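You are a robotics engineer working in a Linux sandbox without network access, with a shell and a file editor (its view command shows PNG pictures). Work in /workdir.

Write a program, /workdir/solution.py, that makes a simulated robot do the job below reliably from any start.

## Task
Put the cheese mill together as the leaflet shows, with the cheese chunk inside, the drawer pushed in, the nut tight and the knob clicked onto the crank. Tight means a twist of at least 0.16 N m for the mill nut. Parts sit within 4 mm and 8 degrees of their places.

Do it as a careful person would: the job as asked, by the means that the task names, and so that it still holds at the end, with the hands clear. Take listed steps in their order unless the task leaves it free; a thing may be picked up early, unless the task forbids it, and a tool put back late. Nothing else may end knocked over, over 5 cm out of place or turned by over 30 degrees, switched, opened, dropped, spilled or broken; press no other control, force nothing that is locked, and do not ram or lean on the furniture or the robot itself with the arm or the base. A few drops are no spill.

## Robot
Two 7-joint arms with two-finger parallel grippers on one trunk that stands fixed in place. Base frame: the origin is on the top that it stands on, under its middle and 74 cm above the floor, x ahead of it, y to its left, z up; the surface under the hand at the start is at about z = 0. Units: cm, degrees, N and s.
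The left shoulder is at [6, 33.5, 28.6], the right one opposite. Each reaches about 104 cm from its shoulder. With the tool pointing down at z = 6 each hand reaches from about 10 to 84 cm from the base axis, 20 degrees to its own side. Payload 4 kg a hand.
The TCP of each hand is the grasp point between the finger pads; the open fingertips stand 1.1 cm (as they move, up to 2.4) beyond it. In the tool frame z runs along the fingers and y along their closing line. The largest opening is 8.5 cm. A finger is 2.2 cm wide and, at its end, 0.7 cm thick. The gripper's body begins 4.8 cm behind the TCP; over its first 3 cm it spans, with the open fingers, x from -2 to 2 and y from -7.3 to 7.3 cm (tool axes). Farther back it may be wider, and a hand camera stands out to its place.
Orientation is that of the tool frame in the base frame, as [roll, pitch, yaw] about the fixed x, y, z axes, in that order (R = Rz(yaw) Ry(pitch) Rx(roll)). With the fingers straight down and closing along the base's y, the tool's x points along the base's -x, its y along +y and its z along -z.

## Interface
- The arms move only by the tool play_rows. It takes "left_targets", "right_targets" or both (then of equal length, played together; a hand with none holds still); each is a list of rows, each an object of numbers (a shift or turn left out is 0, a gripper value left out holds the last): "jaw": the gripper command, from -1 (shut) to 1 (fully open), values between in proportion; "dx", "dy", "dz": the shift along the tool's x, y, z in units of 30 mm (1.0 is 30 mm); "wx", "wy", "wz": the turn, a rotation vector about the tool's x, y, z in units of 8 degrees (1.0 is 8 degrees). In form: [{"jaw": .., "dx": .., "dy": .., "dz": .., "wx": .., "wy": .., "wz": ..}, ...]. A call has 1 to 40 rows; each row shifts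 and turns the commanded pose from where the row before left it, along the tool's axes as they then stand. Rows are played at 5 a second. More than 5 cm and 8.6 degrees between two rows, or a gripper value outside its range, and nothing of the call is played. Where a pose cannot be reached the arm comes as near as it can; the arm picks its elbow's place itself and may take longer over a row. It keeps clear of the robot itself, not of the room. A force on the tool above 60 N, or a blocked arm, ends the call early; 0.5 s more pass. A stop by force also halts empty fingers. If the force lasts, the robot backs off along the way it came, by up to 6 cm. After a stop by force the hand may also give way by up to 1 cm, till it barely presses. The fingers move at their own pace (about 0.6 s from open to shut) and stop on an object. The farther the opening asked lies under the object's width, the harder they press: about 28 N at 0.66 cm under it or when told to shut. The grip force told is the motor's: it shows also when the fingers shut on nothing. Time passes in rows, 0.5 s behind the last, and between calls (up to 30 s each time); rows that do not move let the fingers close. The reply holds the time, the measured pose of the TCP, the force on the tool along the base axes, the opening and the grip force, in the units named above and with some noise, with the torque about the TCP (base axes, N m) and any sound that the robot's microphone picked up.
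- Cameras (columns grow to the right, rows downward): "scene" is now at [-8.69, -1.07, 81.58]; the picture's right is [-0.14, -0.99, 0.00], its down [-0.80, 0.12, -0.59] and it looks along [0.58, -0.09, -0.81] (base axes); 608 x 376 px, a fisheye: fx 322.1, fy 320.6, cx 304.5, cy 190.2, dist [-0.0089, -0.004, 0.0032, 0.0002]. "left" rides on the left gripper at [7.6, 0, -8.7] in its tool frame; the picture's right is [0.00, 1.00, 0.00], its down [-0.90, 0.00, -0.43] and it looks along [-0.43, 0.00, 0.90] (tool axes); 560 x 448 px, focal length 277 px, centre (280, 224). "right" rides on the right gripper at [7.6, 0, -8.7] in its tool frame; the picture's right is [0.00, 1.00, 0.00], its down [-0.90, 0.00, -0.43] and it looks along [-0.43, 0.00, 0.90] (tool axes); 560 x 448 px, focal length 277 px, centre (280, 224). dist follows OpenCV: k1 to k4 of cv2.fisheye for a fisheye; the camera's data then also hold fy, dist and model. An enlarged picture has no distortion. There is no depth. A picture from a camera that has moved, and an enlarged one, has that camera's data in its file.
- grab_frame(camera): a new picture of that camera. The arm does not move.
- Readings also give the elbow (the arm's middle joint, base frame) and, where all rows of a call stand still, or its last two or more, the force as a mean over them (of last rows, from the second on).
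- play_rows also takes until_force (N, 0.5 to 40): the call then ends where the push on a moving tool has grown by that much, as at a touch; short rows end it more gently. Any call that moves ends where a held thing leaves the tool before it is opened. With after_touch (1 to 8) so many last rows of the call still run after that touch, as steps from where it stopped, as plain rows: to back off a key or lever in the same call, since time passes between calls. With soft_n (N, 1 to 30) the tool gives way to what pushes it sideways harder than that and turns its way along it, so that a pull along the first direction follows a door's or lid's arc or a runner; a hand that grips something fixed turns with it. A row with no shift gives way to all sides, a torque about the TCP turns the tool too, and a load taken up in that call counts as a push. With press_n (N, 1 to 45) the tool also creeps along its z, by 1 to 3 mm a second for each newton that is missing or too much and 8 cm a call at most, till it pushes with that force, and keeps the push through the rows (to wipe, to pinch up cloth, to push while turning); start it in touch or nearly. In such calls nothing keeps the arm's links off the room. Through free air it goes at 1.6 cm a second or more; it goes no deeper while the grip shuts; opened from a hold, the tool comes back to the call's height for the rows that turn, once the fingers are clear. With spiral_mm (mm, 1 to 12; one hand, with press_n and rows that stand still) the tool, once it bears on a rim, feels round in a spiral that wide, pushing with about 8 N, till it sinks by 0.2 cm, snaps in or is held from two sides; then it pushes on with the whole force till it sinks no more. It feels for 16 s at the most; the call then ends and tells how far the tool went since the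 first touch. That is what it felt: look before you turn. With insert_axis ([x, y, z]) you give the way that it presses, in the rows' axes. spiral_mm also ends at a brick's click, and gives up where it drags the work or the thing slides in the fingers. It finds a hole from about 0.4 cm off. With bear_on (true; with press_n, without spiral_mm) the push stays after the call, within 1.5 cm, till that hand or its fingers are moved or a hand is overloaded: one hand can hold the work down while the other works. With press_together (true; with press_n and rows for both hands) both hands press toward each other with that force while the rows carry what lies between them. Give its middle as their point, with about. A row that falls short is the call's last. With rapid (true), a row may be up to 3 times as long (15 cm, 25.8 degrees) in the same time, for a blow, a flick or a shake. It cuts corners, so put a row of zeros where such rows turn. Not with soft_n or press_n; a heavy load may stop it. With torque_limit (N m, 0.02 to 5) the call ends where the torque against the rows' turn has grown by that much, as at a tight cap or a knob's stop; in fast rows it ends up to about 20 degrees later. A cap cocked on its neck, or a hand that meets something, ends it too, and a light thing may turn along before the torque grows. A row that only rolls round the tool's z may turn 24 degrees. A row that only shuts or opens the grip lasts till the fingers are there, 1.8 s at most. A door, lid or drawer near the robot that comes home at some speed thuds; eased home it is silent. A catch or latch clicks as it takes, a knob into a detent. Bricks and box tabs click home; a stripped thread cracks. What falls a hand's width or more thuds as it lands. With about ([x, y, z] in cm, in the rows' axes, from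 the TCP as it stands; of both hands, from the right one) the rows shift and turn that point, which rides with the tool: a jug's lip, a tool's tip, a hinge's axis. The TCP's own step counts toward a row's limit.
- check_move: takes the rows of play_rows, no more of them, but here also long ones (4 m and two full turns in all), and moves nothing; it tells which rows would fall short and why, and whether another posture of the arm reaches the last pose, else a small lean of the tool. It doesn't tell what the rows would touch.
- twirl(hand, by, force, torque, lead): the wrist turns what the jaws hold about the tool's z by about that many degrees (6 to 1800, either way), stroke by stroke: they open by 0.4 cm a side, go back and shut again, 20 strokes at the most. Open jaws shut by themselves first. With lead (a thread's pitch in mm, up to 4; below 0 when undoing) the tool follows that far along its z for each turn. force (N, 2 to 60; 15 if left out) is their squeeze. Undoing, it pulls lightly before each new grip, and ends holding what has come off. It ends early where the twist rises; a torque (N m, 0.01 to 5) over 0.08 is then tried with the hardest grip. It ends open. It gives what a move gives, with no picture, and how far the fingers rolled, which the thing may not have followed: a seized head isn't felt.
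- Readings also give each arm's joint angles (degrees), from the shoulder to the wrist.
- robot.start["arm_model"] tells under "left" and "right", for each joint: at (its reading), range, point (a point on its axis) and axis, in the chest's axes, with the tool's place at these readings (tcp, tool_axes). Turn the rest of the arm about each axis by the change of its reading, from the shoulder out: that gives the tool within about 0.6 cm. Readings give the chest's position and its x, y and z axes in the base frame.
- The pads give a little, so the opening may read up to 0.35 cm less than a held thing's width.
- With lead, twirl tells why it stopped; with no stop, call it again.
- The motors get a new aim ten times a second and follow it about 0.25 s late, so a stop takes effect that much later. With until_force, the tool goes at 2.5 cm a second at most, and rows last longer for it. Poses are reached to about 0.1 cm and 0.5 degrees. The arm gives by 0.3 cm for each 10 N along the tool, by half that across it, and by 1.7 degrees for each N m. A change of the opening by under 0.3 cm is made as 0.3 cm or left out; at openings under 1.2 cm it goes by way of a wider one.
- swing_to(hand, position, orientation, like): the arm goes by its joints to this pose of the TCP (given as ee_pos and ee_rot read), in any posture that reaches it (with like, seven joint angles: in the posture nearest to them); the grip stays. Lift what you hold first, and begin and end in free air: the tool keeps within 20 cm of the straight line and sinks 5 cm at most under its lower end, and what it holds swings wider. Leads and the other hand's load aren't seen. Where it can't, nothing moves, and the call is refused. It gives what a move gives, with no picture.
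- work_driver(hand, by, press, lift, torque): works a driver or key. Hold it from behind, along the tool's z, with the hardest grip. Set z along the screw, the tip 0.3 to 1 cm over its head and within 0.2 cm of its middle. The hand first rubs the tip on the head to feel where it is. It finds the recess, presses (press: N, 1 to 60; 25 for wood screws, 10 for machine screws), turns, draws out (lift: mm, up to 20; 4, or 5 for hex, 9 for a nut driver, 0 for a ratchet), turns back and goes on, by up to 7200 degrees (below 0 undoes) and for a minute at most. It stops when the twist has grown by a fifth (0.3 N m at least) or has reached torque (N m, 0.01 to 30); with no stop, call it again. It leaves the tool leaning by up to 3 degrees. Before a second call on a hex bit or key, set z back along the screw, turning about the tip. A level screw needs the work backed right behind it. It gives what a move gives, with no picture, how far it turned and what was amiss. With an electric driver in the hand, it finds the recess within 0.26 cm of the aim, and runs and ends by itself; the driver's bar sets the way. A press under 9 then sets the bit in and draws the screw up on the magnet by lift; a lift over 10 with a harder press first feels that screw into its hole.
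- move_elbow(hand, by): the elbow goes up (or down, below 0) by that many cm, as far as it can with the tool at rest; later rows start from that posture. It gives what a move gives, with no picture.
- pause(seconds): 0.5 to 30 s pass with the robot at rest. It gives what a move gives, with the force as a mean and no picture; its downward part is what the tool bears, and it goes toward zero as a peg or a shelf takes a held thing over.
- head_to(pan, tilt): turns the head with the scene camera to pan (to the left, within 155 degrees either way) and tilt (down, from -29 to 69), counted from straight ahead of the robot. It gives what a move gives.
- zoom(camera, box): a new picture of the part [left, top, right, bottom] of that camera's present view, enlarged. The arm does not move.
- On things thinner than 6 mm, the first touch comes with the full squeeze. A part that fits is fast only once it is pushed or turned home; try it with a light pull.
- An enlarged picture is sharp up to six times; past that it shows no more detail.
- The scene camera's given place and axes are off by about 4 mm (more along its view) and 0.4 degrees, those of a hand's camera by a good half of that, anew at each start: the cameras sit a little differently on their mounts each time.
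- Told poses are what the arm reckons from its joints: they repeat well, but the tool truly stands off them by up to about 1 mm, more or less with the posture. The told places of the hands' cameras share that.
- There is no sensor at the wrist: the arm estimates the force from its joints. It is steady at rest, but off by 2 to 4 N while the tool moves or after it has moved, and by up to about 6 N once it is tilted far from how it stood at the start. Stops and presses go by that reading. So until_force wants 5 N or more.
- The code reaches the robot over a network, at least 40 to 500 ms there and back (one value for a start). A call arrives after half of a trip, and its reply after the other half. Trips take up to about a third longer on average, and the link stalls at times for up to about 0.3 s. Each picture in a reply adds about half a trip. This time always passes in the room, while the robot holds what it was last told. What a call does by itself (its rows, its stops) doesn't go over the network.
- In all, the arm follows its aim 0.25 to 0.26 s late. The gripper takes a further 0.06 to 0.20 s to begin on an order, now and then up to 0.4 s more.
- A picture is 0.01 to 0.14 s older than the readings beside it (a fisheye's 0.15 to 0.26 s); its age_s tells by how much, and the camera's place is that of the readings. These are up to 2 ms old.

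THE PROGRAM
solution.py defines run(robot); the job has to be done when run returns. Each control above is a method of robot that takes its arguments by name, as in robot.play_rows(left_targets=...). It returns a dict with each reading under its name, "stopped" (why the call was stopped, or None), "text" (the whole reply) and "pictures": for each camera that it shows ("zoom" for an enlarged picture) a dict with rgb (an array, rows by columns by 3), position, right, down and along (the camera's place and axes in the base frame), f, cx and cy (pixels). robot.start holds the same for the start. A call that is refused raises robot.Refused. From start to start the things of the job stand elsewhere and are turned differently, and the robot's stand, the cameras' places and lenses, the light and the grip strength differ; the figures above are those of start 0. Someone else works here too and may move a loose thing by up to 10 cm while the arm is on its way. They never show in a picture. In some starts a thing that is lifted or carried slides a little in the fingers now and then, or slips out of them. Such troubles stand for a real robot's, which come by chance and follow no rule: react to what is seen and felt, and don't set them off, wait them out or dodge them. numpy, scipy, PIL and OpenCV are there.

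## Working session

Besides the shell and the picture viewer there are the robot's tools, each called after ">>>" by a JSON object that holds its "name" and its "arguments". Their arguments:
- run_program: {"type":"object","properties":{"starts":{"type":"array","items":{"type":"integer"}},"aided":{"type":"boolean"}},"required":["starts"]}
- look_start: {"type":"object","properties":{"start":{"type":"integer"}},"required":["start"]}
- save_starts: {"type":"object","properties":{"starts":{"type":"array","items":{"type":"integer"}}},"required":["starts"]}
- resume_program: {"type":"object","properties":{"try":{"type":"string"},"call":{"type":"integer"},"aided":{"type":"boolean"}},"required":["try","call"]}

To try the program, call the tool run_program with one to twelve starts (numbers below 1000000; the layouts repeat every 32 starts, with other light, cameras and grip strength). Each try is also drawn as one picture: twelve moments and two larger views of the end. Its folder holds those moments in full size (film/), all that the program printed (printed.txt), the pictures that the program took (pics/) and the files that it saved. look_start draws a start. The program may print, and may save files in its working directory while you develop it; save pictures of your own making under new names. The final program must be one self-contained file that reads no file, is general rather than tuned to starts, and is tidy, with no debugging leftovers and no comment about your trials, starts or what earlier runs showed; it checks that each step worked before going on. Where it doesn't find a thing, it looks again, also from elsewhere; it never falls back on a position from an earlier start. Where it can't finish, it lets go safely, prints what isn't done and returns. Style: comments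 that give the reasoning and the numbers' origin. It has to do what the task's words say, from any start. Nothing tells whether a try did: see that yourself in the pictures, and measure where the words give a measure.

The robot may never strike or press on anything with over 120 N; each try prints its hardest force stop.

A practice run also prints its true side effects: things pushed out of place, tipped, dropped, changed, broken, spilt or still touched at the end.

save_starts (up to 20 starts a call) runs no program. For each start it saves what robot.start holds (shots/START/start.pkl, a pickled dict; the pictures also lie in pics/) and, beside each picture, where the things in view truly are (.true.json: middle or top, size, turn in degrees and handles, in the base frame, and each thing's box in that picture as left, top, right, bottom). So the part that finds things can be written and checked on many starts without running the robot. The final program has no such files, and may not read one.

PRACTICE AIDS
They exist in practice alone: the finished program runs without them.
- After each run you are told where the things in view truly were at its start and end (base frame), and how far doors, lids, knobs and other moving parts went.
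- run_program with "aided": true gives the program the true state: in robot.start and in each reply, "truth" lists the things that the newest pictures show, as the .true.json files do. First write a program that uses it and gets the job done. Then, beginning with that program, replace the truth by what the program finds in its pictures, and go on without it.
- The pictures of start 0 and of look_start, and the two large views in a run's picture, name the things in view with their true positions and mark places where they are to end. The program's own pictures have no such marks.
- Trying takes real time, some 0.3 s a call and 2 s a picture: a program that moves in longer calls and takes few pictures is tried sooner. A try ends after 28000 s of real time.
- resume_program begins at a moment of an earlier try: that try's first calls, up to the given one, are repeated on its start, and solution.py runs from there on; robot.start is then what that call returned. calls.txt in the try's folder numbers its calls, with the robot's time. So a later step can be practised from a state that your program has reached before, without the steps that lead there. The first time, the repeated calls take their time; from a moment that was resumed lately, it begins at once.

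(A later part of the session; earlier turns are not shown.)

```bash
cd /workdir; cat w/src/a_head.py w/src/b_shapes.py
```

```text
"""Put the cheese mill together in the leaflet's order.

The head camera finds the parts, a planner chooses a hand and a grasp that keep the arm off
everything else, and the hand's camera measures the held part and its seat in the same view,
so that the camera's mounting error cancels. Every step is checked by touch and by sight.

Units: cm, degrees, N. A pose is a 4 x 4 matrix. Sizes were measured on enlarged pictures.
"""
import contextlib
import itertools
from dataclasses import dataclass

import cv2
import numpy as np
from scipy.optimize import least_squares
from scipy.spatial.transform import Rotation


class Trouble(Exception):
    """A step did not work; the text says what was seen or felt."""


class Slipped(Trouble):
    """The fingers shut on nothing where they had held a part."""


class Barred(Trouble):
    """The robot found a swing too close to itself; nothing moved."""


# ------------------------------------------------------------------------------------ poses

def pose(at=(0, 0, 0), yaw=0.0, pitch=0.0, roll=0.0):
    T = np.eye(4)
    T[:3, :3] = Rotation.from_euler('xyz', [roll, pitch, yaw], degrees=True).as_matrix()
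    T[:3, 3] = at
    return T


def tool(at, heading, tilt=0.0):
    """Hand pose with the camera's side toward `heading`. At tilt 0 the fingers point down;
    a tilt above 0 swings them toward the heading and brings the camera over them."""
    return pose(at, heading, -tilt, 180)


def inv(T):
    return np.linalg.inv(T)


def apply(T, points):
    return np.asarray(points, float) @ T[:3, :3].T + T[:3, 3]


def moved(T, shift):
    T = T.copy()
    T[:3, 3] += shift
    return T


def raised(T, dz):
    return moved(T, [0, 0, dz])


def twisted(T, twist):
    """T shifted and turned along its own axes (three shifts, then a rotation vector in rad)."""
    D = np.eye(4)
    D[:3, :3] = Rotation.from_rotvec(twist[3:]).as_matrix()
    D[:3, 3] = twist[:3]
    return T @ D


def twist_between(A, B):
    D = inv(A) @ B
    return np.r_[D[:3, 3], Rotation.from_matrix(D[:3, :3]).as_rotvec()]


def gap_between(A, B):
    """Distance and angle between two poses."""
    twist = twist_between(A, B)
    return np.linalg.norm(twist[:3]), np.degrees(np.linalg.norm(twist[3:]))


def bearing(vector):
    return np.degrees(np.arctan2(vector[1], vector[0]))


def lean(T):
    """Angle between a pose's z and the vertical."""
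    return np.degrees(np.arccos(np.clip(T[2, 2], -1, 1)))


def wrap(angle, period=360):
    return (angle + period / 2) % period - period / 2


def unit(v):
    return v / np.maximum(np.linalg.norm(v, axis=-1, keepdims=True), 1e-9)


def ring(radius, corners=48, start=0.0):
    a = np.radians(start + np.arange(corners) * 360 / corners)
    return radius * np.c_[np.cos(a), np.sin(a)]


# ----------------------------------------------------------------------------------- shapes

class Solid:
    """A convex piece: an outline (anticlockwise), scaled and stacked by (scale, z) pairs.

    It keeps its edges as sample points with the normals of the two faces that meet there.
    `holes` are outlines drawn on its end faces. A solid that is not `opaque` hides nothing."""

    def __init__(self, outline, stack, holes=(), at=np.eye(4), opaque=True, glass=False):
        outline = np.asarray(outline, float)
        rings = np.array([np.c_[outline * s, np.full(len(outline), z)] for s, z in stack])
        self.at, self.opaque, self.round = at, opaque and not glass, len(outline) > 12
        self.low, self.high = rings.min((0, 1)), rings.max((0, 1))
        self.bore = np.abs(holes[0]).max() if holes else -np.inf
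        after = np.roll(rings, -1, 1)
        sides = unit(np.cross(after[:-1] - rings[:-1], rings[1:] - rings[:-1]))
        top = np.tile([0, 0, 1.0], (1, len(outline), 1))
        faces = np.concatenate([-top, sides, top])
        edges = [(rings, after, faces[:-1], faces[1:]),
                 (rings[:-1], rings[1:], np.roll(sides, 1, 1), sides)]
        for hole, end in itertools.product(holes, (0, -1)):
            a = np.c_[hole, np.full(len(hole), stack[end][1])]
            edges.append((a, np.roll(a, -1, 0), np.tile(faces[end, 0], (len(a), 1)), np.zeros_like(a)))
        a, b, n1, n2 = (np.vstack([e[k].reshape(-1, 3) for e in edges]) for k in range(4))
        length = np.linalg.norm(b - a, axis=1)
        spacing = np.clip(np.max(self.high - self.low) / 25, 0.1, 0.8)
        count = np.ceil(length / spacing).astype(int)
        i = np.repeat(np.arange(len(a)), count)
        share = np.concatenate([(np.arange(n) + 0.5) / n for n in count])
        R = at[:3, :3]
        self.points = apply(at, a[i] + share[:, None] * (b - a)[i])
        self.tangents, self.n1, self.n2 = unit(b - a)[i] @ R.T, n1[i] @ R.T, n2[i] @ R.T
        self.lengths = (length / count)[i]
        # Faces that meet at over 50 degrees show an edge; flatter ones only as an outline.
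        self.sharp = (self.n1 * self.n2).sum(1) < np.cos(np.radians(50))
        self.always = self.sharp & glass
        self.corners = apply(at, rings.reshape(-1, 3))
        few = slice(None, None, 2 if self.round else 1)
        self.normals = np.vstack([sides[:, few].reshape(-1, 3), faces[[0, -1], 0]]) @ R.T
        on_face = np.vstack([rings[:-1, few].reshape(-1, 3), rings[[0, -1], 0]])
        self.offsets = (self.normals * apply(at, on_face)).sum(1)

    def hides(self, points, eye, skin):
        """Which sight lines from the eye to the points pass more than `skin` deep through it."""
        outside = points @ self.normals.T - self.offsets + skin
        rate = (eye - points) @ self.normals.T
        t = -outside / np.where(np.abs(rate) < 1e-9, 1e-9, rate)
        return np.where(rate < 0, t, 0).max(1).clip(0) < np.where(rate < 0, 1, t).min(1).clip(None, 1)

    def distance(self, points):
        """Distance from its bounding tube or box, below 0 inside."""
        p = (points - self.at[:3, 3]) @ self.at[:3, :3]
        d = np.abs(p - (self.low + self.high) / 2) - (self.high - self.low) / 2
        if self.round:
            r = np.hypot(p[..., 0], p[..., 1])
            d = np.stack([np.maximum(r - self.high[0], self.bore - r), d[..., 2]], -1)
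        return np.linalg.norm(d.clip(0), axis=-1) + d.max(-1).clip(None, 0)


def turned(*profile, **options):
    return Solid(ring(1), profile, **options)


def oblong(x0, x1, y0, y1):
    return np.array([[x0, y0], [x1, y0], [x1, y1], [x0, y1]])


def bevelled(x, y, bevel):
    quarter = np.array([[x, y - bevel], [x - bevel, y]])
    return np.vstack([quarter, quarter[::-1] * [-1, 1], -quarter, quarter[::-1] * [1, -1]])


def block(x0, x1, y0, y1, z0, z1, **options):
    return Solid(oblong(x0, x1, y0, y1), [(1, z0), (1, z1)], **options)


class Shape:
    """A rigid thing made of convex solids."""

    def __init__(self, *solids):
        self.solids = solids
        for name in ('points', 'tangents', 'n1', 'n2', 'lengths', 'sharp', 'always', 'corners'):
            setattr(self, name, np.concatenate([getattr(s, name) for s in solids]))
        self.middle = (self.corners.min(0) + self.corners.max(0)) / 2
        self.radius = np.linalg.norm(self.corners - self.middle, axis=1).max()

    def hides(self, T, points, eye, skin=0.03):
        points, eye = apply(inv(T), points), apply(inv(T), eye)
        hidden = np.zeros(len(points), bool)
        for solid in self.solids:
            if solid.opaque:
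                hidden |= solid.hides(points, eye, skin)
        return hidden

    def edges(self, T, eye, others=()):
        """Indices of the edge samples that can be seen from the eye, past the other things."""
        sight = unit(apply(inv(T), eye) - self.points)
        front1, front2 = (sight * self.n1).sum(1) > 0, (sight * self.n2).sum(1) > 0
        i = np.flatnonzero((front1 != front2) | (self.sharp & front1) | self.always)
        i = i[~self.hides(T, apply(T, self.points[i]), eye)]
        for shape, U in others:
            i = i[~shape.hides(U, apply(T, self.points[i]), eye, skin=0.0)]
        return i

    def distance(self, T, points):
        local = (points - T[:3, 3]) @ T[:3, :3]
        return np.min([s.distance(local) for s in self.solids], 0)


# The mill's frame: the origin on the table under the spindle, x out of the drawer's slot.
APRON, DECK, SPINDLE_TOP = 1.0, 5.8, 17.35
MILL = Shape(
    block(-5.98, 9.38, -6.9, 6.9, 0, APRON),
    block(-4.68, 4.68, -4.68, 4.68, APRON, DECK),
    turned((4.39, DECK), (4.39, 6.8), holes=[ring(3.95)], opaque=False),
    turned((0.39, 5.5), (0.39, SPINDLE_TOP - 0.15), (0.3, SPINDLE_TOP)))

# The leaflet's frame: the origin under the middle of its lower edge, x the way it faces.
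LEAFLET = Shape(block(-0.2, 0, -21, 21, 0, 30.5, at=pose(pitch=-30.2)), block(-19.3, 0, -21, 21, 0, 0.2))

# The head's post with its foot and bracket, and an arm's foot, in the base frame.
POST = Shape(turned((4.9, 0), (4.9, 8.5)), block(-7, 6.9, -2.7, 2.7, 8.5, 10.5),
             turned((1.8, 0), (1.8, 52), at=pose((-0.4, 0, 10), pitch=-14.3)))
ARM_FOOT = Shape(turned((5, 0), (5, 35)))
HEAD = Shape(turned((9, 60), (9, 92), at=pose((-11, 0, 0))))

CHEESE_OUTLINE = [(-0.92, -0.9), (0, -2.05), (0.5, -1.42), (0.8, -0.73), (0.92, 0),
                  (0.8, 0.73), (0.5, 1.42), (0, 2.05), (-0.92, 0.9)]

# Each part's frame: the origin in the middle of its underside as it sits in the mill, z up;
# x toward the drawer's knob, the cheese's rind, a flat of the hexagon, the crank's pin.
PIN_AT, PIN_TOP, CRANK_ARM_TOP = 7.15, 1.9, 0.6
SHAPES = {
    'drawer': Shape(Solid(bevelled(3.93, 2.88, 0.2), [(0.96, 0), (1, 0.14), (1, 3.22), (0.96, 3.36)]),
                    block(-3.66, 3.66, -2.61, 2.61, 3.06, 3.36, opaque=False),      # the rim's inner edge
                    turned((0.49, 3.9), (0.49, 4.7), at=pose((0, 0, 1.72), pitch=90)),
                    turned((0.49, 4.7), (0.87, 5), (0.87, 5.82), (0.72, 5.97), at=pose((0, 0, 1.72), pitch=90))),
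    'disc': Shape(turned((3.7, 0), (3.7, 0.15)),
                  turned((0.8, 0.15), (0.8, 1.6), holes=[ring(0.45)])),
    'cheese': Shape(Solid(CHEESE_OUTLINE, [(1, 0), (1, 3.4)])),
    'barrel': Shape(turned((3.7, 0), (3.7, 7), holes=[ring(3.3)], glass=True)),
    'plate': Shape(turned((3.15, 0), (3.15, 0.4)),
                   Solid(ring(0.866, 6, 30), [(1, 0.4), (1, 6.6)], holes=[ring(0.45)])),
    'lid': Shape(turned((3.2, 0), (3.2, 0.6)), turned((3.76, 0.6), (3.76, 1.2)),
                 turned((2.39, 1.2), (2.39, 2.6), holes=[ring(0.95)])),
    'crank': Shape(turned((1.44, 0), (1.44, 1.03), holes=[ring(0.9, 6, 30)]),
                   Solid([(1.25, -0.65), (7.45, -0.65), (7.85, -0.4), (8, 0), (7.85, 0.4), (7.45, 0.65),
                          (1.25, 0.65)], [(1, 0), (1, CRANK_ARM_TOP)]),
                   turned((0.27, CRANK_ARM_TOP), (0.27, PIN_TOP - 0.08), (0.21, PIN_TOP),
                          at=pose((PIN_AT, 0, 0)))),
    'nut': Shape(turned((1.31, 0), (1.31, 1.4), holes=[ring(0.43)])),
    'knob': Shape(turned((0.8, 0), (0.88, 0.1), (0.88, 1.42), holes=[ring(0.38)]),
                  turned((0.88, 1.42), (1.25, 1.8), (1.24, 2.6), (1.08, 2.9), (0.6, 3.1))),
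}
ORDER = list(SHAPES)

# Where the parts sit in the mill's frame: each height is the sum of the parts under it. The
# leaflet draws the cheese and the crank to the right of the drawer.
SEATS = {
    'drawer': pose((0.55, 0, APRON)), 'disc': pose((0, 0, DECK)), 'cheese': pose((0, 2, 5.95), 90),
    'barrel': pose((0, 0, 5.95)), 'plate': pose((0, 0, 9.35), 90), 'lid': pose((0, 0, 12.35)),
    'crank': pose((0, 0, 14.95), 90), 'nut': pose((0, 0, 16.1)),
    'knob': pose((0, PIN_AT, 14.95 + CRANK_ARM_TOP)),
}
# The turn about its z after which a part looks the same; 0 for a round one.
PERIOD = {'drawer': 360, 'cheese': 360, 'crank': 360, 'plate': 60}


def spun_like(name, T, reference):
    """T turned about its own z toward the reference, as far as that leaves the part the same."""
    off = bearing((inv(T) @ reference)[:, 0])
    return T @ pose(yaw=off - wrap(off, PERIOD[name]) if name in PERIOD else off)


def middle_of(name, T):
    return apply(T, SHAPES[name].middle)


def resting(name, pitch=0.0, roll=0.0, spin=0.0):
    """The part's pose on the table, so spun about its own z and tipped, with its middle over the origin."""
    T = pose(pitch=pitch, roll=roll) @ pose(yaw=spin)
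    x, y, _ = middle_of(name, T)
    return moved(T, [-x, -y, -apply(T, SHAPES[name].corners)[:, 2].min()])


# The ways in which a part can lie after a fall, upright first. The odd angles are those at which
# two of its edges touch the table. Barrel, nut and cheese are the same either end up.
RESTS = {name: [resting(name, *angles) for angles in [(), *fallen]] for name, fallen in {
    'drawer': [(0, 90), (0, -90), (180,), (-90,)], 'disc': [(153.4,)], 'cheese': [(90,), (-90,)],
    'barrel': [(90,)], 'plate': [(111.2, 0, 30)], 'lid': [(180,)], 'crank': [(186,)], 'nut': [(90,)],
    'knob': [(95,), (77.7,), (180,)]}.items()}


def period_of(name, T):
    """The turn about the vertical after which a part that lies at T looks the same."""
    return PERIOD.get(name, 0) if not 15 < lean(T) < 165 else 360


def settled(name, T):
    """The rest into which a part falls from the pose T."""
    rest = max(RESTS[name], key=lambda R: R[2, :3] @ T[2, :3])
    turn = T[:3, :3] @ rest[:3, :3].T
    return pose((*middle_of(name, T)[:2], 0), bearing([turn[0, 0] + turn[1, 1], turn[1, 0] - turn[0, 1]])) @ rest
```

```bash
cd /workdir; cat w/src/c_view.py w/src/d_find.py
```

```text
# ------------------------------------------------------------------------ pictures and fits

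class View:
    """A picture without distortion, with its camera's pose."""

    def __init__(self, picture, correction=np.eye(4), blockers=()):
        self.rgb = np.asarray(picture['rgb'])[..., :3]
        axes = np.array([picture[k] for k in ('right', 'down', 'along')], float)
        self.axes = axes @ correction[:3, :3].T
        self.eye = apply(correction, picture['position'])
        self.f, self.centre = picture['f'], np.array([picture['cx'], picture['cy']]) - 0.5
        self.size = np.array(self.rgb.shape[1::-1])
        self.blockers = list(blockers)
        self._slopes = {}

    def project(self, points):
        q = (np.asarray(points, float) - self.eye) @ self.axes.T
        return self.centre + self.f * q[..., :2] / np.maximum(q[..., 2:], 0.1)

    def rays(self, pixels):
        uv = (np.asarray(pixels, float) - self.centre) / self.f
        return np.concatenate([uv, np.ones_like(uv[..., :1])], -1) @ self.axes

    def on_level(self, pixels, z):
        d = self.rays(pixels)
        return self.eye + d * (z - self.eye[2]) / np.minimum(d[..., 2:], -1e-3)

    def scale(self, point):
        """Pixels per cm at a point."""
        return self.f / max((point - self.eye) @ self.axes[2], 1.0)

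    def inside(self, pixels, border=3):
        return ((pixels > border) & (pixels < self.size - 1 - border)).all(-1)

    def slopes(self, blur):
        """Gradient pictures along u and v, in grey levels of step height.

        The channels are brightness and two colour differences. The latter count double,
        because shadows and plank joints, which are not the parts' edges, lack them."""
        blur = 2 ** (round(2 * np.log2(max(blur, 1))) / 2)
        if blur not in self._slopes:
            mix = np.array([[0.33, 0.33, 0.33], [1, -1, 0], [0.4, 0.4, -0.8]], np.float32)
            smooth = cv2.GaussianBlur(self.rgb.astype(np.float32) @ mix.T, (0, 0), blur)
            self._slopes[blur] = [g * np.float32(2.5 * blur) for g in np.gradient(smooth, axis=(1, 0))]
        return self._slopes[blur]

    def edge_strength(self, pixels, normals, blur):
        """How much more the colour changes across than along the expected edges (rows x samples)."""
        u, v = (np.ascontiguousarray(pixels[..., k], np.float32) for k in (0, 1))
        gu, gv = (cv2.remap(g, u, v, cv2.INTER_CUBIC) for g in self.slopes(blur))
        nu, nv = normals[..., :1], normals[..., 1:]
        return np.linalg.norm(gu * nu + gv * nv, axis=-1) - np.linalg.norm(gv * nu - gu * nv, axis=-1)

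    def normals(self, points, tangents):
        t = self.project(points + 0.01 * tangents) - self.project(points)
        return unit(t)[..., ::-1] * [-1, 1], np.linalg.norm(t, axis=-1) * 100

    def silhouette(self, shape, T, corner=(0, 0), size=None):
        """Mask of the pixels that the shape covers, in a window of the picture."""
        mask = np.zeros(tuple(self.size[::-1] if size is None else size[::-1]), np.uint8)
        for solid in shape.solids:
            points = apply(T, solid.corners)
            points = points[(points - self.eye) @ self.axes[2] > 1]
            if len(points) > 2:
                uv = np.round(16 * (self.project(points) - corner)).astype(np.int32)
                cv2.fillConvexPoly(mask, cv2.convexHull(uv), 1, shift=4)
        return mask


@dataclass
class Fit:
    pose: np.ndarray
    support: float      # share of the outline that has a picture's edge on it
    seen: float         # share of the outline that nothing hides
    length: float       # of the outline that is seen, in pixels
    info: np.ndarray    # inverse covariance of the pose's twist, from the picture alone


def seen_edges(view, shape, T, others):
    i = shape.edges(T, view.eye, view.blockers + list(others))
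    return i[view.inside(view.project(apply(T, shape.points[i])))]


def search(view, shape, T, reach, turns=(0,), others=(), keep=3, frame=None):
    """The shifts (within `reach`) and turns of T that put most of its outline on edges. They lie
    in the x-y plane of `frame`, which is level through the shape's middle if left out."""
    middle = apply(T, shape.middle)
    frame = pose(middle) if frame is None else frame
    scale = view.scale(middle)
    step = max(reach / 8, 1.2 / scale)
    grid = np.arange(-np.ceil(reach / step), np.ceil(reach / step) + 1) * step
    shifts = np.array([(x, y, 0) for x in grid for y in grid]) @ frame[:3, :3].T
    found = []
    for turn in turns:
        U = frame @ pose(yaw=turn) @ inv(frame) @ T
        i = seen_edges(view, shape, U, others)
        if len(i) < 10:
            continue
        i = i[::1 + len(i) // 250]
        points = apply(U, shape.points[i])
        normals, stretch = view.normals(points, shape.tangents[i] @ U[:3, :3].T)
        strength = view.edge_strength(view.project(points + shifts[:, None]), normals, 0.6 * step * scale)
        weight = stretch * shape.lengths[i]
        score = (strength / (np.abs(strength) + 8)) @ weight / weight.sum()
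        table = score.reshape(len(grid), -1).astype(np.float32)
        peaks = np.flatnonzero(table >= cv2.dilate(table, np.ones((3, 3))))
        found += [(score[k], moved(U, shifts[k])) for k in peaks[np.argsort(-score[peaks])[:keep]]]
    return [U for _, U in sorted(found, key=lambda f: -f[0])[:keep]] or [T]


def looseness(T, level=1.0, height=0.05, tip=0.1, turn=10.0, axes=np.eye(3)):
    """Prior for a fit: how far (one sigma) T may shift and turn about the given axes."""
    R = np.kron(np.eye(2), axes.T @ T[:3, :3])
    sigma = np.r_[np.broadcast_to(level, 2), height, np.radians(np.r_[np.broadcast_to(tip, 2), turn])]
    return R.T @ np.diag(sigma ** -2.0) @ R


def refine(views, shape, T, prior, reach, others=(), anchor=None):
    """Slide the shape's edges onto the pictures' edges, looking `reach` cm to each side at first."""
    anchor = T if anchor is None else anchor
    info, support, seen = np.zeros((6, 6)), 0.0, 0.0
    for narrowing in (1, 0.6, 0.35, 0.2, 0.1):
        rows, matched, shown, whole = [], 0.0, 1e-9, 1e-9
        for view in views:
            i = seen_edges(view, shape, T, others)
            if len(i) < 10:
                continue
            points = apply(T, shape.points[i])
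            scale = view.scale(points.mean(0))
            span = max(reach * narrowing * scale, 2.5)
            uv = view.project(points)
            normals, stretch = view.normals(points, shape.tangents[i] @ T[:3, :3].T)
            steps = np.linspace(-span, span, 21)
            strength = view.edge_strength(uv[:, None] + steps[:, None] * normals[:, None],
                                          normals[:, None], span / 4)
            peak = (strength[:, 1:-1] >= strength[:, :-2]) & (strength[:, 1:-1] >= strength[:, 2:])
            merit = np.sqrt(strength[:, 1:-1].clip(0)) * peak * np.exp(-(steps[1:-1] / span) ** 2)
            k = merit.argmax(1) + 1
            a, b, c = (strength[np.arange(len(k)), k + d] for d in (-1, 0, 1))
            offset = steps[k] + (span / 20 * (a - c) / np.minimum(a - 2 * b + c, -1e-6)).clip(-1, 1)
            # Grain makes edges of about 3 grey levels; real ones count in full from about 10.
            trust = np.clip((b - 2) / 8, 0, 1) * (merit.max(1) > 0)
            pixels = stretch * shape.lengths[i]
            rows.append((view, i, uv + offset[:, None] * normals, normals,
                         trust * np.minimum(pixels / 6, 1), max(span / 4, 0.7)))
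            near = np.abs(offset) < max(1.2, 0.03 * scale)
            matched += pixels @ (near * np.clip((b - 2) / 3, 0, 1) * (merit.max(1) > 0))
            shown += pixels.sum()
            whole += pixels.sum() * len(shape.edges(T, view.eye)) / len(i)
        support, seen = matched / shown, shown / whole
        for _ in range(3):
            info, pull = np.zeros((6, 6)), np.zeros(6)
            for view, i, target, normals, weight, tolerance in rows:
                points = apply(T, shape.points[i])
                uv = view.project(points)
                miss = ((target - uv) * normals).sum(1)
                depth = (points - view.eye) @ view.axes[2]
                slope = (view.f * normals @ view.axes[:2]
                         - ((uv - view.centre) * normals).sum(1)[:, None] * view.axes[2]) / depth[:, None]
                slope = slope @ T[:3, :3]
                J = np.c_[slope, np.cross(shape.points[i], slope)]
                # The errors of neighbouring samples go together, so ten count as one.
                w = weight / (tolerance ** 2 + miss ** 2) / 10
                info += J.T @ (J * w[:, None])
                pull += J.T @ (w * miss)
            T = twisted(T, np.linalg.solve(info + prior, pull + prior @ twist_between(T, anchor)))
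    return Fit(T, support, seen, shown, info)


def locate(views, shape, T, reach, turns=(0,), others=(), **loose):
    """The best fit of a shape that lies within `reach` of T."""
    starts = search(views[0], shape, T, reach, turns, others)
    fits = [refine(views, shape, U, looseness(U, **loose), min(reach / 2, 0.3), others) for U in starts]
    return max(fits, key=lambda f: f.support)


# ---------------------------------------------------------------------- finding the things

# Colours as ranges of log(red / green), log(blue / green) and log(green), each less the
# table's value in the same picture, which takes out the light and the camera's colour cast.
STEEL = ((0.08, 0.27), (0.07, 0.35), (-0.6, 2))
BLACK = ((0.05, 0.27), (0.06, 0.35), (-3, -0.45))
BROWN = ((0.22, 0.62), (-0.25, 0.2), (-3, -0.2))
BRASS = ((0.1, 0.55), (-1.5, -0.3), (-1.2, 2))
PALE = ((0.1, 0.45), (-0.5, 0.05), (-0.8, 2))
RED = ((0.6, 3), (-0.4, 0.5), (-3, 2))
PINK = ((0.35, 3), (0.05, 0.5), (-0.6, 2))
GLASS = ((-0.08, 0.09), (0.06, 0.2), (-1, 1))
WOOD = ((0.2, 0.65), (-0.6, -0.05), (-1.2, 1))
PAPER = ((0.06, 0.27), (0.08, 0.27), (0.1, 2))
COLOURS = {'drawer': [BROWN, BRASS], 'disc': [STEEL], 'cheese': [PALE], 'barrel': [GLASS],
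           'plate': [BLACK], 'lid': [RED, PINK], 'crank': [STEEL], 'nut': [BRASS, PALE],
           'knob': [BROWN], 'mill': [WOOD, STEEL], 'leaflet': [PAPER]}


def log_colours(rgb):
    L = np.log(cv2.GaussianBlur(rgb.astype(np.float32), (0, 0), 0.7) + 6)
    return np.stack([L[..., 0] - L[..., 1], L[..., 2] - L[..., 1], L[..., 1]], -1)


def table_mask(colours):
    """The table is the only large green surface; a colour cast trades red for blue, so the
    sum of the two ratios tells green under any light."""
    smooth = cv2.blur(colours, (5, 5))
    green = (smooth[..., 0] + smooth[..., 1] < -0.2) & (smooth[..., 0] < 0.0) & (smooth[..., 2] > 3.8)
    return cv2.morphologyEx(green.astype(np.uint8), cv2.MORPH_OPEN, np.ones((7, 7))) > 0


class Table:
    """The table's top as a rectangle."""

    def __init__(self, views):
        points = []
        for view in views:
            mask = table_mask(log_colours(view.rgb))
            _, labels, stats, _ = cv2.connectedComponentsWithStats(mask.astype(np.uint8))
            large = np.flatnonzero(stats[1:, cv2.CC_STAT_AREA] > 0.01 * mask.size) + 1
            v, u = np.nonzero(np.isin(labels, large))
            points.append(view.on_level(np.c_[u, v][::7], 0)[:, :2])
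        points = np.vstack(points).astype(np.float32)
        if len(points) < 500:
            raise Trouble('the table is not in view')
        (x, y), size, angle = cv2.minAreaRect(points)
        self.pose, self.half = pose((x, y, 0), angle), np.array(size) / 2

    def margin(self, point):
        """How far inside the edge a point lies."""
        return (self.half - np.abs(apply(inv(self.pose), point)[..., :2])).min(-1)

    def wall_behind(self, leaflet):
        """The wall runs along the table's edge at the leaflet's back."""
        sides = [self.pose @ pose(yaw=90 * k) @ pose((self.half[k % 2], 0, 0)) for k in range(4)]
        return Shape(block(0, 20, -150, 150, -5, 150)), min(sides, key=lambda T: T[:3, 0] @ leaflet[:3, 0])


class Finder:
    """Looks for things in a wide picture: by colour, then by outline, then by edges."""

    def __init__(self, view, table, known=()):
        self.view, self.table, self.known = view, table, list(known)
        self.colours = log_colours(view.rgb)
        green = table_mask(self.colours)
        if green.mean() > 0.01:
            self.colours -= np.median(self.colours[green], 0)
        self.green = green.astype(np.float32)
        covered = np.zeros(green.shape, np.uint8)
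        for shape, T in view.blockers + self.known:
            covered |= view.silhouette(shape, T)
        self.free = 1 - covered.astype(np.float32)

    def likeness(self, name, pixels):
        colours = self.colours
        if name == 'barrel':
            # The glass shifts the table's colour less than shade does: compare with what is near.
            near = cv2.GaussianBlur(colours * self.green[..., None], (0, 0), pixels)
            near /= cv2.GaussianBlur(self.green, (0, 0), pixels)[..., None] + 1e-3
            colours = cv2.blur(colours - near, (3, 3))
        ranges = np.array(COLOURS[name], np.float32)[:, None, None]
        outside = np.maximum(ranges[..., 0] - colours, colours - ranges[..., 1]) / [0.05, 0.05, 0.2]
        return (1 - outside.max(-1).clip(0, 1)).max(0).astype(np.float32) * self.free

    def seeds(self, like, pixels, count):
        """The places where the colour stands out most from its surroundings, at the thing's size."""
        response = cv2.GaussianBlur(like, (0, 0), pixels / 2.5) - cv2.GaussianBlur(like, (0, 0), pixels)
        size = 2 * int(pixels / 2) + 3
        v, u = np.nonzero((response >= cv2.dilate(response, np.ones((size, size)))) & (response > 0.02))
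        uv = np.c_[u, v][np.argsort(-response[v, u])]
        return uv[self.table.margin(self.view.on_level(uv, 0)) > -pixels / 6][:count]

    def match(self, like, shape, T):
        """Shift T to where the colour fills its silhouette and stops at its rim."""
        middle = apply(T, shape.middle)
        centre, reach = self.view.project(middle), shape.radius * self.view.scale(middle)
        corner = np.round(centre - 2 * reach - 6).astype(int)
        side, edge = int(4 * reach + 12), int(0.6 * reach)
        if side > 3 * self.view.size.max():
            return -1.0, T
        shrink = min(1.0, 100 / side)
        M = np.array([[shrink, 0, -corner[0] * shrink], [0, shrink, -corner[1] * shrink]])
        size = (int(side * shrink),) * 2
        colour, free = (cv2.warpAffine(a, M, size) for a in (like, self.free))
        inner = self.view.silhouette(shape, T, corner + edge, (side - 2 * edge,) * 2)
        inner = cv2.resize(inner, None, fx=shrink, fy=shrink, interpolation=cv2.INTER_NEAREST)
        rim = cv2.dilate(inner, np.ones((9, 9))) - cv2.dilate(inner, np.ones((3, 3)))
        if not rim.any():
            return -1.0, T

        def mean(mask):
            total, shown = (cv2.matchTemplate(a, mask.astype(np.float32), cv2.TM_CCORR)
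                            for a in (colour, free))
            return total / np.maximum(shown, 0.7 * mask.sum())

        _, score, _, at = cv2.minMaxLoc(mean(inner) - 0.7 * mean(rim))
        spot = self.view.on_level(centre + np.array(at) / shrink - edge, middle[2])
        return score, moved(T, spot - middle)

    def find(self, name, shape, rests, count=6):
        """Likely places of a thing as (score, pose), the best first. 1 is a perfect score."""
        view = self.view
        pixels = shape.radius * view.scale(view.on_level(view.size / 2, 0))
        like = self.likeness(name, pixels)
        found = []
        for seed, (rest, period) in itertools.product(self.seeds(like, pixels, count), rests):
            middle = apply(rest, shape.middle)
            at = view.on_level(seed, middle[2]) - [0, 0, middle[2]]
            tries = [self.match(like, shape, pose(at, yaw) @ moved(rest, -middle * [1, 1, 0]))
                     for yaw in np.arange(0, max(period, 1), 12)]
            tries.sort(key=lambda t: -t[0])
            other_way = [t for t in tries if gap_between(t[1], tries[0][1])[1] > 120]
            for _, T in tries[:1] + other_way[:1]:
                score, T = self.match(like, shape, T)
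                if score < (0.15 if name == 'barrel' else 0.3):
                    continue
                turns = (-6, 0, 6) if period else (0,)
                T = search(view, shape, T, max(0.15 * shape.radius, 0.4), turns, self.known, keep=1)[0]
                fit = refine([view], shape, T, looseness(T), max(0.3, shape.radius / 20), self.known)
                if fit.seen > 0.35 and self.table.margin(apply(fit.pose, shape.middle)) > 0:
                    weight = 0.15 if name == 'barrel' else 0.5
                    found.append((score ** weight * fit.support, fit.pose))
        return sorted(found, key=lambda f: -f[0])
```

```bash
cd /workdir; cat w/src/e_arm.py w/src/f_plan.py
```

```text
# ---------------------------------------------------------------------- the arm's geometry

WIDEST = 8.5
# Folded up and back, an arm is above 65 cm, out of the head's view and of the other arm's way.
# Its elbow is turned a little inward, as a wall may stand right beside the shoulder.
PARKED = np.array([-4, -25, -11, 75, 0, 75, 0.0])


def tip_at(opening):
    """How far the fingertips stand beyond the TCP; they swing forward as they shut."""
    return np.interp(opening, [0, 1.6, 4.2, 7.4, WIDEST], [2.4, 2.35, 2.1, 1.4, 1.05])


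def hand_balls(opening):
    """Balls (x, y, z, radius) in the tool frame that cover gripper, camera and wrist."""
    y, z = opening / 2, tip_at(opening)
    pad = [(x, y + 0.4, z - 0.42, 0.42) for x in (-0.72, 0, 0.72)]
    pad += [(x, y + 0.7, z - back, 0.7) for x in (-0.45, 0.45) for back in (1.2, 2.2, 3.2)]
    links = [ball for x in (-1.1, 1.1) for ball in ((x, y + 0.9, z - 4.4, 0.9), (x, y / 2 + 1.1, z - 6.5, 1))]
    links += [(0, y + 2, z - 5, 1.5), (0, y / 2 + 3.6, z - 7.3, 1.5), (0, 5.5, -8, 1.7)]
    half = np.array(pad + links + [(0, 1.8, -6.9, 2), (0, 2.3, -9, 2.4), (5.2, 2.3, -15, 2.9)])
    body = [(0, 0, -6.7, 2), (0, 0, -11.5, 4.2), (0, 0, -15.5, 4.9), (0, 0, -20, 5.2), (0, 0, -25, 5.4),
            (0, 0, -31, 6.3)]
    fittings = [(7.8, 0, -9.9, 2.1), (5.2, 0, -11.3, 1.1), (-4.2, 0, -9.4, 2), (-4.2, 0, -11, 2)]
    return np.vstack([half, half * [1, -1, 1, 1], body, fittings])


def load_balls(name, in_hand):
    """Balls in the tool frame along the edges of a held part."""
    points = SHAPES[name].points
    points = apply(in_hand, points[::1 + len(points) // 50])
    return np.c_[points, np.full(len(points), 0.3)]


def placed(balls, poses):
    """The balls at each of an array of poses."""
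    centres = balls[:, :3] @ np.swapaxes(poses[..., :3, :3], -1, -2) + poses[..., None, :3, 3]
    return np.concatenate([centres, np.broadcast_to(balls[:, 3:], centres[..., :1].shape)], -1)


def finger_shape(opening):
    """What the gripper hides from its own camera, in the tool frame."""
    y, z = opening / 2, tip_at(opening)
    finger = [block(-1.18, 1.18, y - 0.08, y + 1.4, z - 3.8, z + 0.08), block(-2, 2, y, y + 3.2, -8, z - 3.6)]
    other = [block(*np.c_[s.low, s.high].ravel(), at=pose(yaw=180)) for s in finger]
    return Shape(*finger, *other, block(-1.9, 1.9, -5, 5, -9, -4.8))


def rod(a, b, radius):
    """A cylinder from a to b as a shape with its pose."""
    length, along = np.linalg.norm(b - a), unit(b - a)
    return (Shape(turned((radius, -0.7 * radius), (radius, length + 0.7 * radius))),
            pose(a, bearing(along), np.degrees(np.arccos(along[2]))))


class Arm:
    """Kinematics from the robot's own arm model, for many postures at once."""

    def __init__(self, model, chest):
        self.zero, self.range = np.array(model['at']), np.array(model['range'])
        self.points = apply(chest, model['point'])
        self.axes = unit(np.array(model['axis'])) @ chest[:3, :3].T
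        self.skews = np.array([np.cross(np.eye(3), a) for a in self.axes])
        self.tool = np.eye(4)
        self.tool[:3] = np.c_[np.transpose(model['tool_axes']), model['tcp']]
        self.tool = chest @ self.tool

    def forward(self, q):
        """Tool poses, and each joint's point and axis."""
        R, t = np.tile(np.eye(3), (len(q), 1, 1)), np.zeros((len(q), 3))
        points, axes = [], []
        for angle, point, axis, K in zip(np.radians(q - self.zero).T, self.points, self.axes, self.skews):
            points.append(R @ point + t)
            axes.append(R @ axis)
            angle = angle[:, None, None]
            R = R @ (np.eye(3) + np.sin(angle) * K + (1 - np.cos(angle)) * (K @ K))
            t = points[-1] - R @ point
        T = np.tile(np.eye(4), (len(q), 1, 1))
        T[:, :3, :3], T[:, :3, 3] = R, t
        return T @ self.tool, np.stack(points, 1), np.stack(axes, 1)

    def pose_at(self, q):
        return self.forward(q[None])[0][0]

    def approach(self, q, targets, rounds):
        """Least joint motion toward the targets, which is also how the robot follows rows.
        Gives the postures and their misses; a radian counts as 30 cm, the hand's length."""
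        for _ in range(rounds):
            T, points, axes = self.forward(q)
            sine = np.cross(T[:, :3, :3], targets[:, :3, :3], axis=1).sum(2) / 2
            cosine = ((T[:, :3, :3] * targets[:, :3, :3]).sum((1, 2)) - 1) / 2
            turn = unit(sine) * np.arctan2(np.linalg.norm(sine, axis=1), cosine)[:, None]
            miss = np.c_[targets[:, :3, 3] - T[:, :3, 3], 30 * turn][..., None]
            J = np.concatenate([np.cross(axes, T[:, None, :3, 3] - points), 30 * axes], 2)
            step = np.degrees(J @ np.linalg.solve(np.swapaxes(J, 1, 2) @ J + np.eye(6), miss))[..., 0]
            q = q + step * np.minimum(1, 35 / np.abs(step).max(1, keepdims=True).clip(1e-9))
        return q, np.linalg.norm(miss, axis=(1, 2))

    def postures(self, targets):
        """Postures that reach the targets, with several elbow swivels and both bends of the
        wrist. Gives each one's target number and joint angles."""
        out = targets[:, :3, 3] - 31 * targets[:, :3, 2] - self.points[1]
        near = np.flatnonzero(np.linalg.norm(out, axis=1) < 73)     # upper arm 42, forearm 31.5
        index, swivel = np.repeat(near, 5), np.tile([-70, -35, 0, 35, 70], len(near))
        q = np.tile([0, 30, 0, 85, 0, 60, 0.0], (len(index), 1))
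        q[:, 0] = bearing(out[index].T) * self.axes[0, 2] + swivel / 2
        q[:, 2] = swivel
        q, _ = self.approach(q, targets[index], 16)
        index, q = np.tile(index, 2), np.vstack([q, q * [1, 1, 1, 1, 1, -1, 1] + [0, 0, 0, 0, 180, 0, 180]])
        q, miss = self.approach(q, targets[index], 4)
        q = wrap(q)
        good = (miss < 0.1) & (self.slack(q).min(1) > 0) & (q[:, 1] > -60)
        return index[good], q[good]

    def slack(self, q):
        """Degrees left to each joint's nearer limit."""
        return np.minimum(q - self.range[:, 0], self.range[:, 1] - q)

    def strain(self, q):
        """A cost for postures near a limit, with a straight wrist or elbow (where rows turn the
        joints fast), or far swivelled."""
        tight = np.c_[self.slack(q) / 25, np.abs(q[:, 5]) / 25, q[:, 3] / 35]
        return ((1 - tight).clip(0) ** 2).sum(1) * 2 + np.abs(q[:, [2, 4, 6]]) @ [0.003, 0.003, 0.001]

    def spine(self, q):
        """Tool poses, and points along hand (4), forearm (5) and upper arm (6) from the TCP back."""
        T, points, _ = self.forward(q)
        ends = [T[:, :3, 3] - 4 * T[:, :3, 2], points[:, 5], points[:, 3], points[:, 1]]
        parts = [np.linspace(a, b, n, endpoint=False, axis=1) for a, b, n in zip(ends, ends[1:], (4, 5, 6))]
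        return T, np.concatenate(parts, 1)

    def links(self, q):
        """The arm above its foot as shapes with poses."""
        T, points, _ = self.forward(q[None])
        ends = [*points[0, [1, 3, 5]], T[0, :3, 3] - 4 * T[0, :3, 2]]
        return [rod(a, b, radius) for a, b, radius in zip(ends, ends[1:], (5.2, 5.2, 8))]


# --------------------------------------------------------------------------------- planning

@dataclass
class Grip:
    """A way to take a part, in the part's own frame."""
    point: tuple        # the point that lies between the pads
    width: float
    lines: list         # directions of the closing lines that hold it
    floor: float        # the fingertips stay above this: its flange, or what stands round its seat
    tilts: tuple = ()   # least, best and greatest tilt of the hand at the seat
    leans: tuple = (0, 180)     # it is only for a part that leans by so much

    @property
    def opening(self):
        """The opening with which the part is approached and let go: three times its place's error."""
        return min(self.width + 1.3, WIDEST)

    @property
    def on_wall(self):
        return self.width < 0.6


def across(*angles):
    return [pose(yaw=angle + turn)[:3, 0] for angle in angles for turn in (0, 180)]


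ANY = across(*range(0, 180, 15))
UPRIGHT, FALLEN, OVERTURNED = (0, 20), (20, 180), (120, 180)
# A part's first grip takes it to its seat; the others get it out of a tight spot or set it up
# after a fall. At a tilt of 35 to 45 the camera looks straight down, where errors of height do no
# harm, and the spindle passes in front of the gripper. The nut is screwed along the tool.
GRIPS = {
    'drawer': [Grip((0.2, 0, 2.3), 5.8, across(90), 0, (-35, 35, 60)), Grip((2.9, 0, 2.5), 5.8, across(90), 0),
               Grip((-3.78, 0, 2.7), 0.3, across(0), 0.6, leans=UPRIGHT),
               *(Grip((0.3, y, 2.7), 0.3, across(90), 0.6, leans=UPRIGHT) for y in (-2.75, 2.75)),
               *(Grip((0, y, z), 7.9, across(0), 0, leans=FALLEN) for z in (2.6, 0.8) for y in (-2.2, 2.2))],
    'disc': [Grip((0, 0, 1.3), 1.6, ANY, 0.15, (35, 45, 60), UPRIGHT),
             Grip((0, 0, 0.1), 7.4, ANY, 0, leans=OVERTURNED)],
    'cheese': [Grip((0, 0, 2.4), 4.1, across(90), 1.1, (-20, 35, 60)), Grip((0, 0, 2.4), 1.84, across(0), 0)],
    'barrel': [Grip((0, 0, 6.2), 7.4, ANY, 4, (20, 35, 60))],
    'plate': [Grip((0, 0, 5.5), 1.5, across(0, 60, 120), 4, (0, 35, 60))],
    'lid': [Grip((0, 0, 2.2), 4.78, ANY, 1.25, (0, 35, 45), UPRIGHT),
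            Grip((0, 0, 0.9), 7.52, ANY, 0, leans=OVERTURNED)],
    # The crank's hub holds firmly only in line with the flats of its hexagon.
    'crank': [Grip((0, 0, 0.8), 2.85, across(60, 120), 0, (0, 0, 20), UPRIGHT),
              *(Grip((x, 0, 0.3), 1.3, across(90), -0.1) for x in (3, 5.4))],
    'nut': [Grip((0, 0, 1.2), 2.66, ANY, 0, (0, 0, 0)), Grip((0, 0, 1.6), 2.66, ANY, 0, leans=FALLEN)],
    'knob': [Grip((0, 0, 2.2), 2.5, ANY, 0, (0, 0, 0)), Grip((0, 0, 1.55), 3.1, [(0, 0, 1), (0, 0, -1)], 0)],
}
TILTS = (0, 10, 20, 35, 45, 60, -10, -20, -35, -45)
BITE = 0.9          # the gripped point lies this far behind the fingertips
HOVER = 14          # swings begin and end this far above a part on the table
DRAWER_SLIDE = 2.6  # from a centimetre before the slot to where the fingers must let go ...
DRAWER_PUSH = 6.45  # ... which leaves this much to be pushed
# The cost of a degree of each joint with a part in the hand: joints 5 and 6 tip it.
CARRYING = np.array([1, 1, 1, 1, 3, 3, 1]) / 600
# What to keep from each thing: about twice the error of its place. The leaflet and the wall
# are at first only known from the head's camera.
MARGINS = {'mill': 0.15, 'leaflet': 3, 'wall': 2.5, 'post': 0.7, 'head': 3, 'left foot': 2, 'right foot': 2}


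class Scene:
    """Where the things are believed to be."""

    def __init__(self):
        self.shapes = {**SHAPES, 'mill': MILL, 'leaflet': LEAFLET, 'post': POST, 'head': HEAD,
                       'left foot': ARM_FOOT, 'right foot': ARM_FOOT}
        self.poses = {'post': pose(), 'head': pose()}
        self.margins = dict(MARGINS)
        self.seated, self.handled, self.table = set(), set(), None

    def things(self, but=()):
        return [(self.shapes[name], T) for name, T in self.poses.items() if name not in but]

    def seat(self, name):
        """Where a part belongs. The knob goes with the crank, which can turn."""
        return (self.poses['crank'] @ inv(SEATS['crank']) if name == 'knob' else self.poses['mill']) @ SEATS[name]

    def loose(self):
        return [name for name in ORDER if name in self.poses and name not in self.seated]

    def clearance(self, balls, skip=(), target=None):
        """The room that each set of balls has beyond the margins, up to 4; below 0 it collides.
        The `target`, a shape with its pose, is what the fingers close round: it has no margin."""
        points, radii = balls[..., :3].reshape(-1, 3), balls[..., 3].ravel()
        # The fingertips may come down to the table; all that is thicker keeps 7 mm from it.
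        room = np.where(points[:, 2] < radii + 0.7 * (radii > 1), -1.0, 4.0)
        things = [(self.shapes[name], T, 0.05 if name in self.seated else self.margins.get(name, 0.5))
                  for name, T in self.poses.items() if name not in skip]
        for shape, T, margin in things + ([(*target, 0.05)] if target else []):
            reach = shape.radius + radii + margin + 4
            i = np.flatnonzero(((points - apply(T, shape.middle)) ** 2).sum(1) < reach ** 2)
            room[i] = np.minimum(room[i], shape.distance(T, points[i]) - radii[i] - margin)
        return room.reshape(balls.shape[:-1]).min(-1)


@dataclass
class Grasp:
    name: str
    grip: Grip
    line: np.ndarray
    tilt: float
    slant: float        # how far the way out goes back along the hand as it rises

    def pose(self, T):
        """The hand's pose on the part when that lies at T."""
        point, t = apply(T, self.grip.point), np.radians(self.tilt)
        # The lower corner of a tilted pad (2.2 wide) keeps 2.5 mm from the floor.
        floor = T[2, 3] + self.grip.floor if lean(T) < 20 else 0
        point[2] = max(point[2], floor + 0.25 + BITE * np.cos(t) + 1.1 * abs(np.sin(t)))
        G = tool(point, bearing(T[:3, :3] @ self.line) + 90, self.tilt)
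        return G @ pose((0, 0, BITE - tip_at(self.grip.width)))

    def path(self, T):
        """The way down to it. At its corner the fingertips are 2.5 cm above the part."""
        G = self.pose(T)
        rise = apply(T, SHAPES[self.name].corners)[:, 2].max() + 2.5 - apply(G, (0, 0, tip_at(WIDEST)))[2]
        return path_through(G, (0, 0, rise), (*(-self.slant * G[:2, 2]), HOVER))

    def checks(self, T):
        """The options for the clearance of that way. A grip on a wall puts a finger inside the part."""
        return dict(skip=[self.name], target=None if self.grip.on_wall else (SHAPES[self.name], T))


def path_through(T, *offsets):
    """Poses along straight stretches from T by way of the offsets, reversed so as to end at T."""
    corners = np.array([(0, 0, 0), *offsets], float)
    shifts = [a + (b - a) * k / 5 for a, b in zip(corners, corners[1:]) for k in range(5)] + [corners[-1]]
    return np.array([moved(T, shift) for shift in shifts[::-1]])


def peek_shift(name, T):
    """The level shift, away from the camera's side, that shows the seat beside the held part."""
    back = unit(np.cross(T[:3, 1], [0, 0, 1]))
    return back * ({'crank': 3.5, 'cheese': 2.0}.get(name) or SHAPES[name].corners[:, 0].max() + 1.6)


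def entry_rise(name):
    """How far above its seat a part clears the spindle, even if it has slid down by a centimetre."""
    return SPINDLE_TOP + 1.4 - SEATS[name][2, 3]


@dataclass
class Plan:
    hand: object
    grasp: Grasp
    posture: np.ndarray     # above the part
    stands: list            # the poses in which the part may be put on the table; None for its seat


class Planner:
    def __init__(self, scene, hands):
        self.scene, self.hands = scene, hands

    def other(self, hand):
        return next(h for h in self.hands if h is not hand)

    def effort(self, hand, postures):
        """A cost for the way to each posture, for which the other arm has to be folded away."""
        way = np.abs(postures - hand.q)
        return (way @ CARRYING if hand.holds else way.max(1) / 300) + np.abs(self.other(hand).q - PARKED).max() / 300

    def room(self, hand, q, balls=None, beside=PARKED, **options):
        """Clearance of the arm, and of the balls at its tool, in each posture: from the things,
        from its own upper arm and from the other arm, which stands in the posture `beside`."""
        T, spine = hand.arm.spine(q)
        other = self.other(hand).arm.spine(beside[None])[1][0]
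        # The tubes have a radius of 4.6 and the hand of about 8; the rest is a margin.
        tubes = np.concatenate([spine, np.full((*spine.shape[:2], 1), 6)], 2)
        front = tubes[:, 4:8] if balls is None else np.concatenate([tubes[:, 4:8], placed(balls, T)], 1)
        # The elbow has to pass a wall as near as the shoulder stands, so it asks for no room to spare.
        elbow = 4 * (self.scene.clearance(tubes[:, 8:13], **options) + 0.5)
        folded = np.linalg.norm(spine[:, :3, None] - spine[:, None, 10:], axis=3).min((1, 2))
        crossed = np.linalg.norm(spine[:, :, None] - other, axis=3).min((1, 2))
        return np.min([self.scene.clearance(front, **options), elbow, folded - 16, crossed - 16], 0)

    def stations(self, paths, opening, hands, **options):
        """For each hand, the postures from which rows can follow the paths without touching
        anything: their path numbers, costs and joint angles."""
        room = self.scene.clearance(placed(hand_balls(opening), paths), **options).min(1)
        free = np.flatnonzero(room > 0)
        found = {}
        for hand in hands:
            allowed = np.array([i for i in free if not hand.was_refused(paths[i, 0])], int)
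            index, start = hand.arm.postures(paths[allowed, 0])
            index, q = allowed[index], start
            good, cost, least = np.ones(len(q), bool), np.zeros(len(q)), room[index]
            for k in np.linspace(0, paths.shape[1] - 1, 4).round().astype(int):
                q, miss = hand.arm.approach(q, paths[index, k], 5 if k else 1)
                good &= (miss < 0.1) & (hand.arm.slack(q).min(1) > 5)
                cost = np.maximum(cost, hand.arm.strain(q))
                least = np.minimum(least, self.room(hand, q, **options))
            good &= least > 0
            found[hand] = index[good], (cost + 0.4 * (2.5 - least).clip(0))[good], start[good]
        return found

    def can_follow(self, hand, path, opening, **options):
        """Whether rows can follow a path from where the hand is."""
        q = [hand.q[None]]
        for T in path:
            q.append(hand.arm.approach(q[-1], T[None], 4)[0])
        q = np.vstack(q[1:])
        return (gap_between(hand.arm.pose_at(q[-1]), path[-1])[0] < 0.1 and hand.arm.slack(q).min() > 2
                and self.room(hand, q, hand_balls(opening), **options).min() > -0.2)

    def routes(self, hand, start, end, balls, **options):
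        """Lists of postures between which joint motion keeps 2 cm more than the margins (or what
        the ends keep): the direct way first, then ways by one posture in between."""
        need = min(2.0, self.room(hand, np.array([start, end]), balls, **options).min()) - 0.4

        def clear(a, b):
            q = np.linspace(a, b, 3 + int(np.abs(b - a).max() / 3))
            return self.room(hand, q, balls, **options).min() > need

        if clear(start, end):
            yield [end]
        middle, random = (start + end) / 2, np.random.default_rng(0)
        vias = middle + random.normal(size=(120, 7)) * random.uniform(8, 45, (120, 1))
        vias = np.vstack([vias, np.linspace(middle, PARKED, 5)[1:]])
        vias = vias[(hand.arm.slack(vias).min(1) > 5) & (self.room(hand, vias, balls, **options) > 2)]
        for via in sorted(vias, key=lambda q: np.abs(q - middle).sum()):
            if clear(start, via) and clear(via, end):
                yield [via, end]

    def reach(self, paths, opening, hands, costs=None, **options):
        """The cheapest (hand, path, posture) that a hand can get to, or None."""
        choices = []
        for hand, (index, cost, q) in self.stations(np.array(paths), opening, hands, **options).items():
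            cost = cost + self.effort(hand, q) + (0 if costs is None else np.array(costs)[index])
            choices += [(c, hand, paths[i], posture) for c, i, posture in zip(cost, index, q)]
        choices.sort(key=lambda c: c[0])
        return next(((hand, path, q) for _, hand, path, q in choices[:12]
                     if any(self.routes(hand, hand.q, q, hand.balls()))), None)

    def delivery(self, name, T, to_seat):
        """The hand's way to the pose T, in which it lets go of a part."""
        if not to_seat:
            return path_through(T, (0, 0, HOVER))
        if name == 'drawer':
            out = self.scene.poses['mill'][:3, 0] * DRAWER_SLIDE
            return path_through(T, out, out + [0, 0, HOVER])
        up = np.array([0, 0, entry_rise(name)])
        return path_through(T, up, up + peek_shift(name, T) + [0, 0, 0.6])

    def picks(self, name, grip, T):
        """The grasps of one grip on a part that lies at T, and the hands' stations for them; or None."""
        grasps = [Grasp(name, grip, line, tilt, slant)
                  for line in grip.lines if abs(T[2, :3] @ line) < 0.15 and grip.leans[0] <= lean(T) <= grip.leans[1]
                  for tilt in TILTS if abs(tilt) <= 20 or not grip.on_wall
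                  for slant in ((0, 10) if abs(tilt) >= 20 else (0,))]
        if not grasps:
            return None
        paths = np.array([grasp.path(T) for grasp in grasps])
        # The lifted part has to get out along the same way.
        load = placed(load_balls(name, np.eye(4)), paths[:, :6] @ inv(paths[:, -1:]) @ T)
        free = np.flatnonzero(self.scene.clearance(load, skip=[name]).min(1) > -0.4)
        grasps = [grasps[i] for i in free]
        stations = grasps and self.stations(paths[free], grip.opening, self.hands, **grasps[0].checks(T))
        return (grasps, stations) if grasps and any(len(s[0]) for s in stations.values()) else None

    def transfer(self, T, picks, goals, to_seat):
        """The cheapest plan that takes a part from T to one of the goals by one of the picks, or None."""
        grasps, starts = picks
        name, grip = grasps[0].name, grasps[0].grip
        least, best, most = grip.tilts if to_seat else (-60, 0, 75)
        ends, pairs = {}, []
        for i in np.unique(np.concatenate([index for index, _, _ in starts.values()])):
            held = inv(T) @ grasps[i].pose(T)
            for E in (goal @ held for goal in goals):
                tilt = np.degrees(np.arctan2(E[2, 0], -E[2, 2]))
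                if least - 3 < tilt < most + 3 and abs(E[2, 1]) < 0.15:
                    k = ends.setdefault(tuple(np.round(E[:3].ravel(), 2)), (len(ends), E))[0]
                    pairs.append((i, k, abs(tilt - best) / 40 + 0.3 * (grasps[i].tilt < 0) + grasps[i].slant / 50))
        if not pairs:
            return None
        table = np.full((len(grasps), len(ends)), np.inf)
        for i, k, cost in pairs:
            table[i, k] = cost
        paths = np.array([self.delivery(name, E, to_seat) for _, E in ends.values()])
        hands, choices = [hand for hand in self.hands if len(starts[hand][0])], []
        for hand, (k, end_cost, end) in self.stations(paths, grip.opening, hands, skip=[name]).items():
            i, cost, start = starts[hand]
            total = (table[np.ix_(i, k)] + (cost + self.effort(hand, start))[:, None] + end_cost
                     + np.abs(start[:, None] - end) @ CARRYING)
            for a, b in zip(*np.unravel_index(np.argsort(total, None)[:4], total.shape)):
                if total[a, b] < np.inf:
                    choices.append((total[a, b], hand, grasps[i[a]], start[a], end[b]))
        for _, hand, grasp, start, end in sorted(choices, key=lambda c: c[0]):
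            balls = np.vstack([hand_balls(grip.width), load_balls(name, inv(grasp.pose(T)) @ T)])
            if (any(self.routes(hand, hand.q, start, hand_balls(grip.opening)))
                    and any(self.routes(hand, start, end, balls, skip=[name]))):
                return Plan(hand, grasp, start, None if to_seat else goals)
        return None
```

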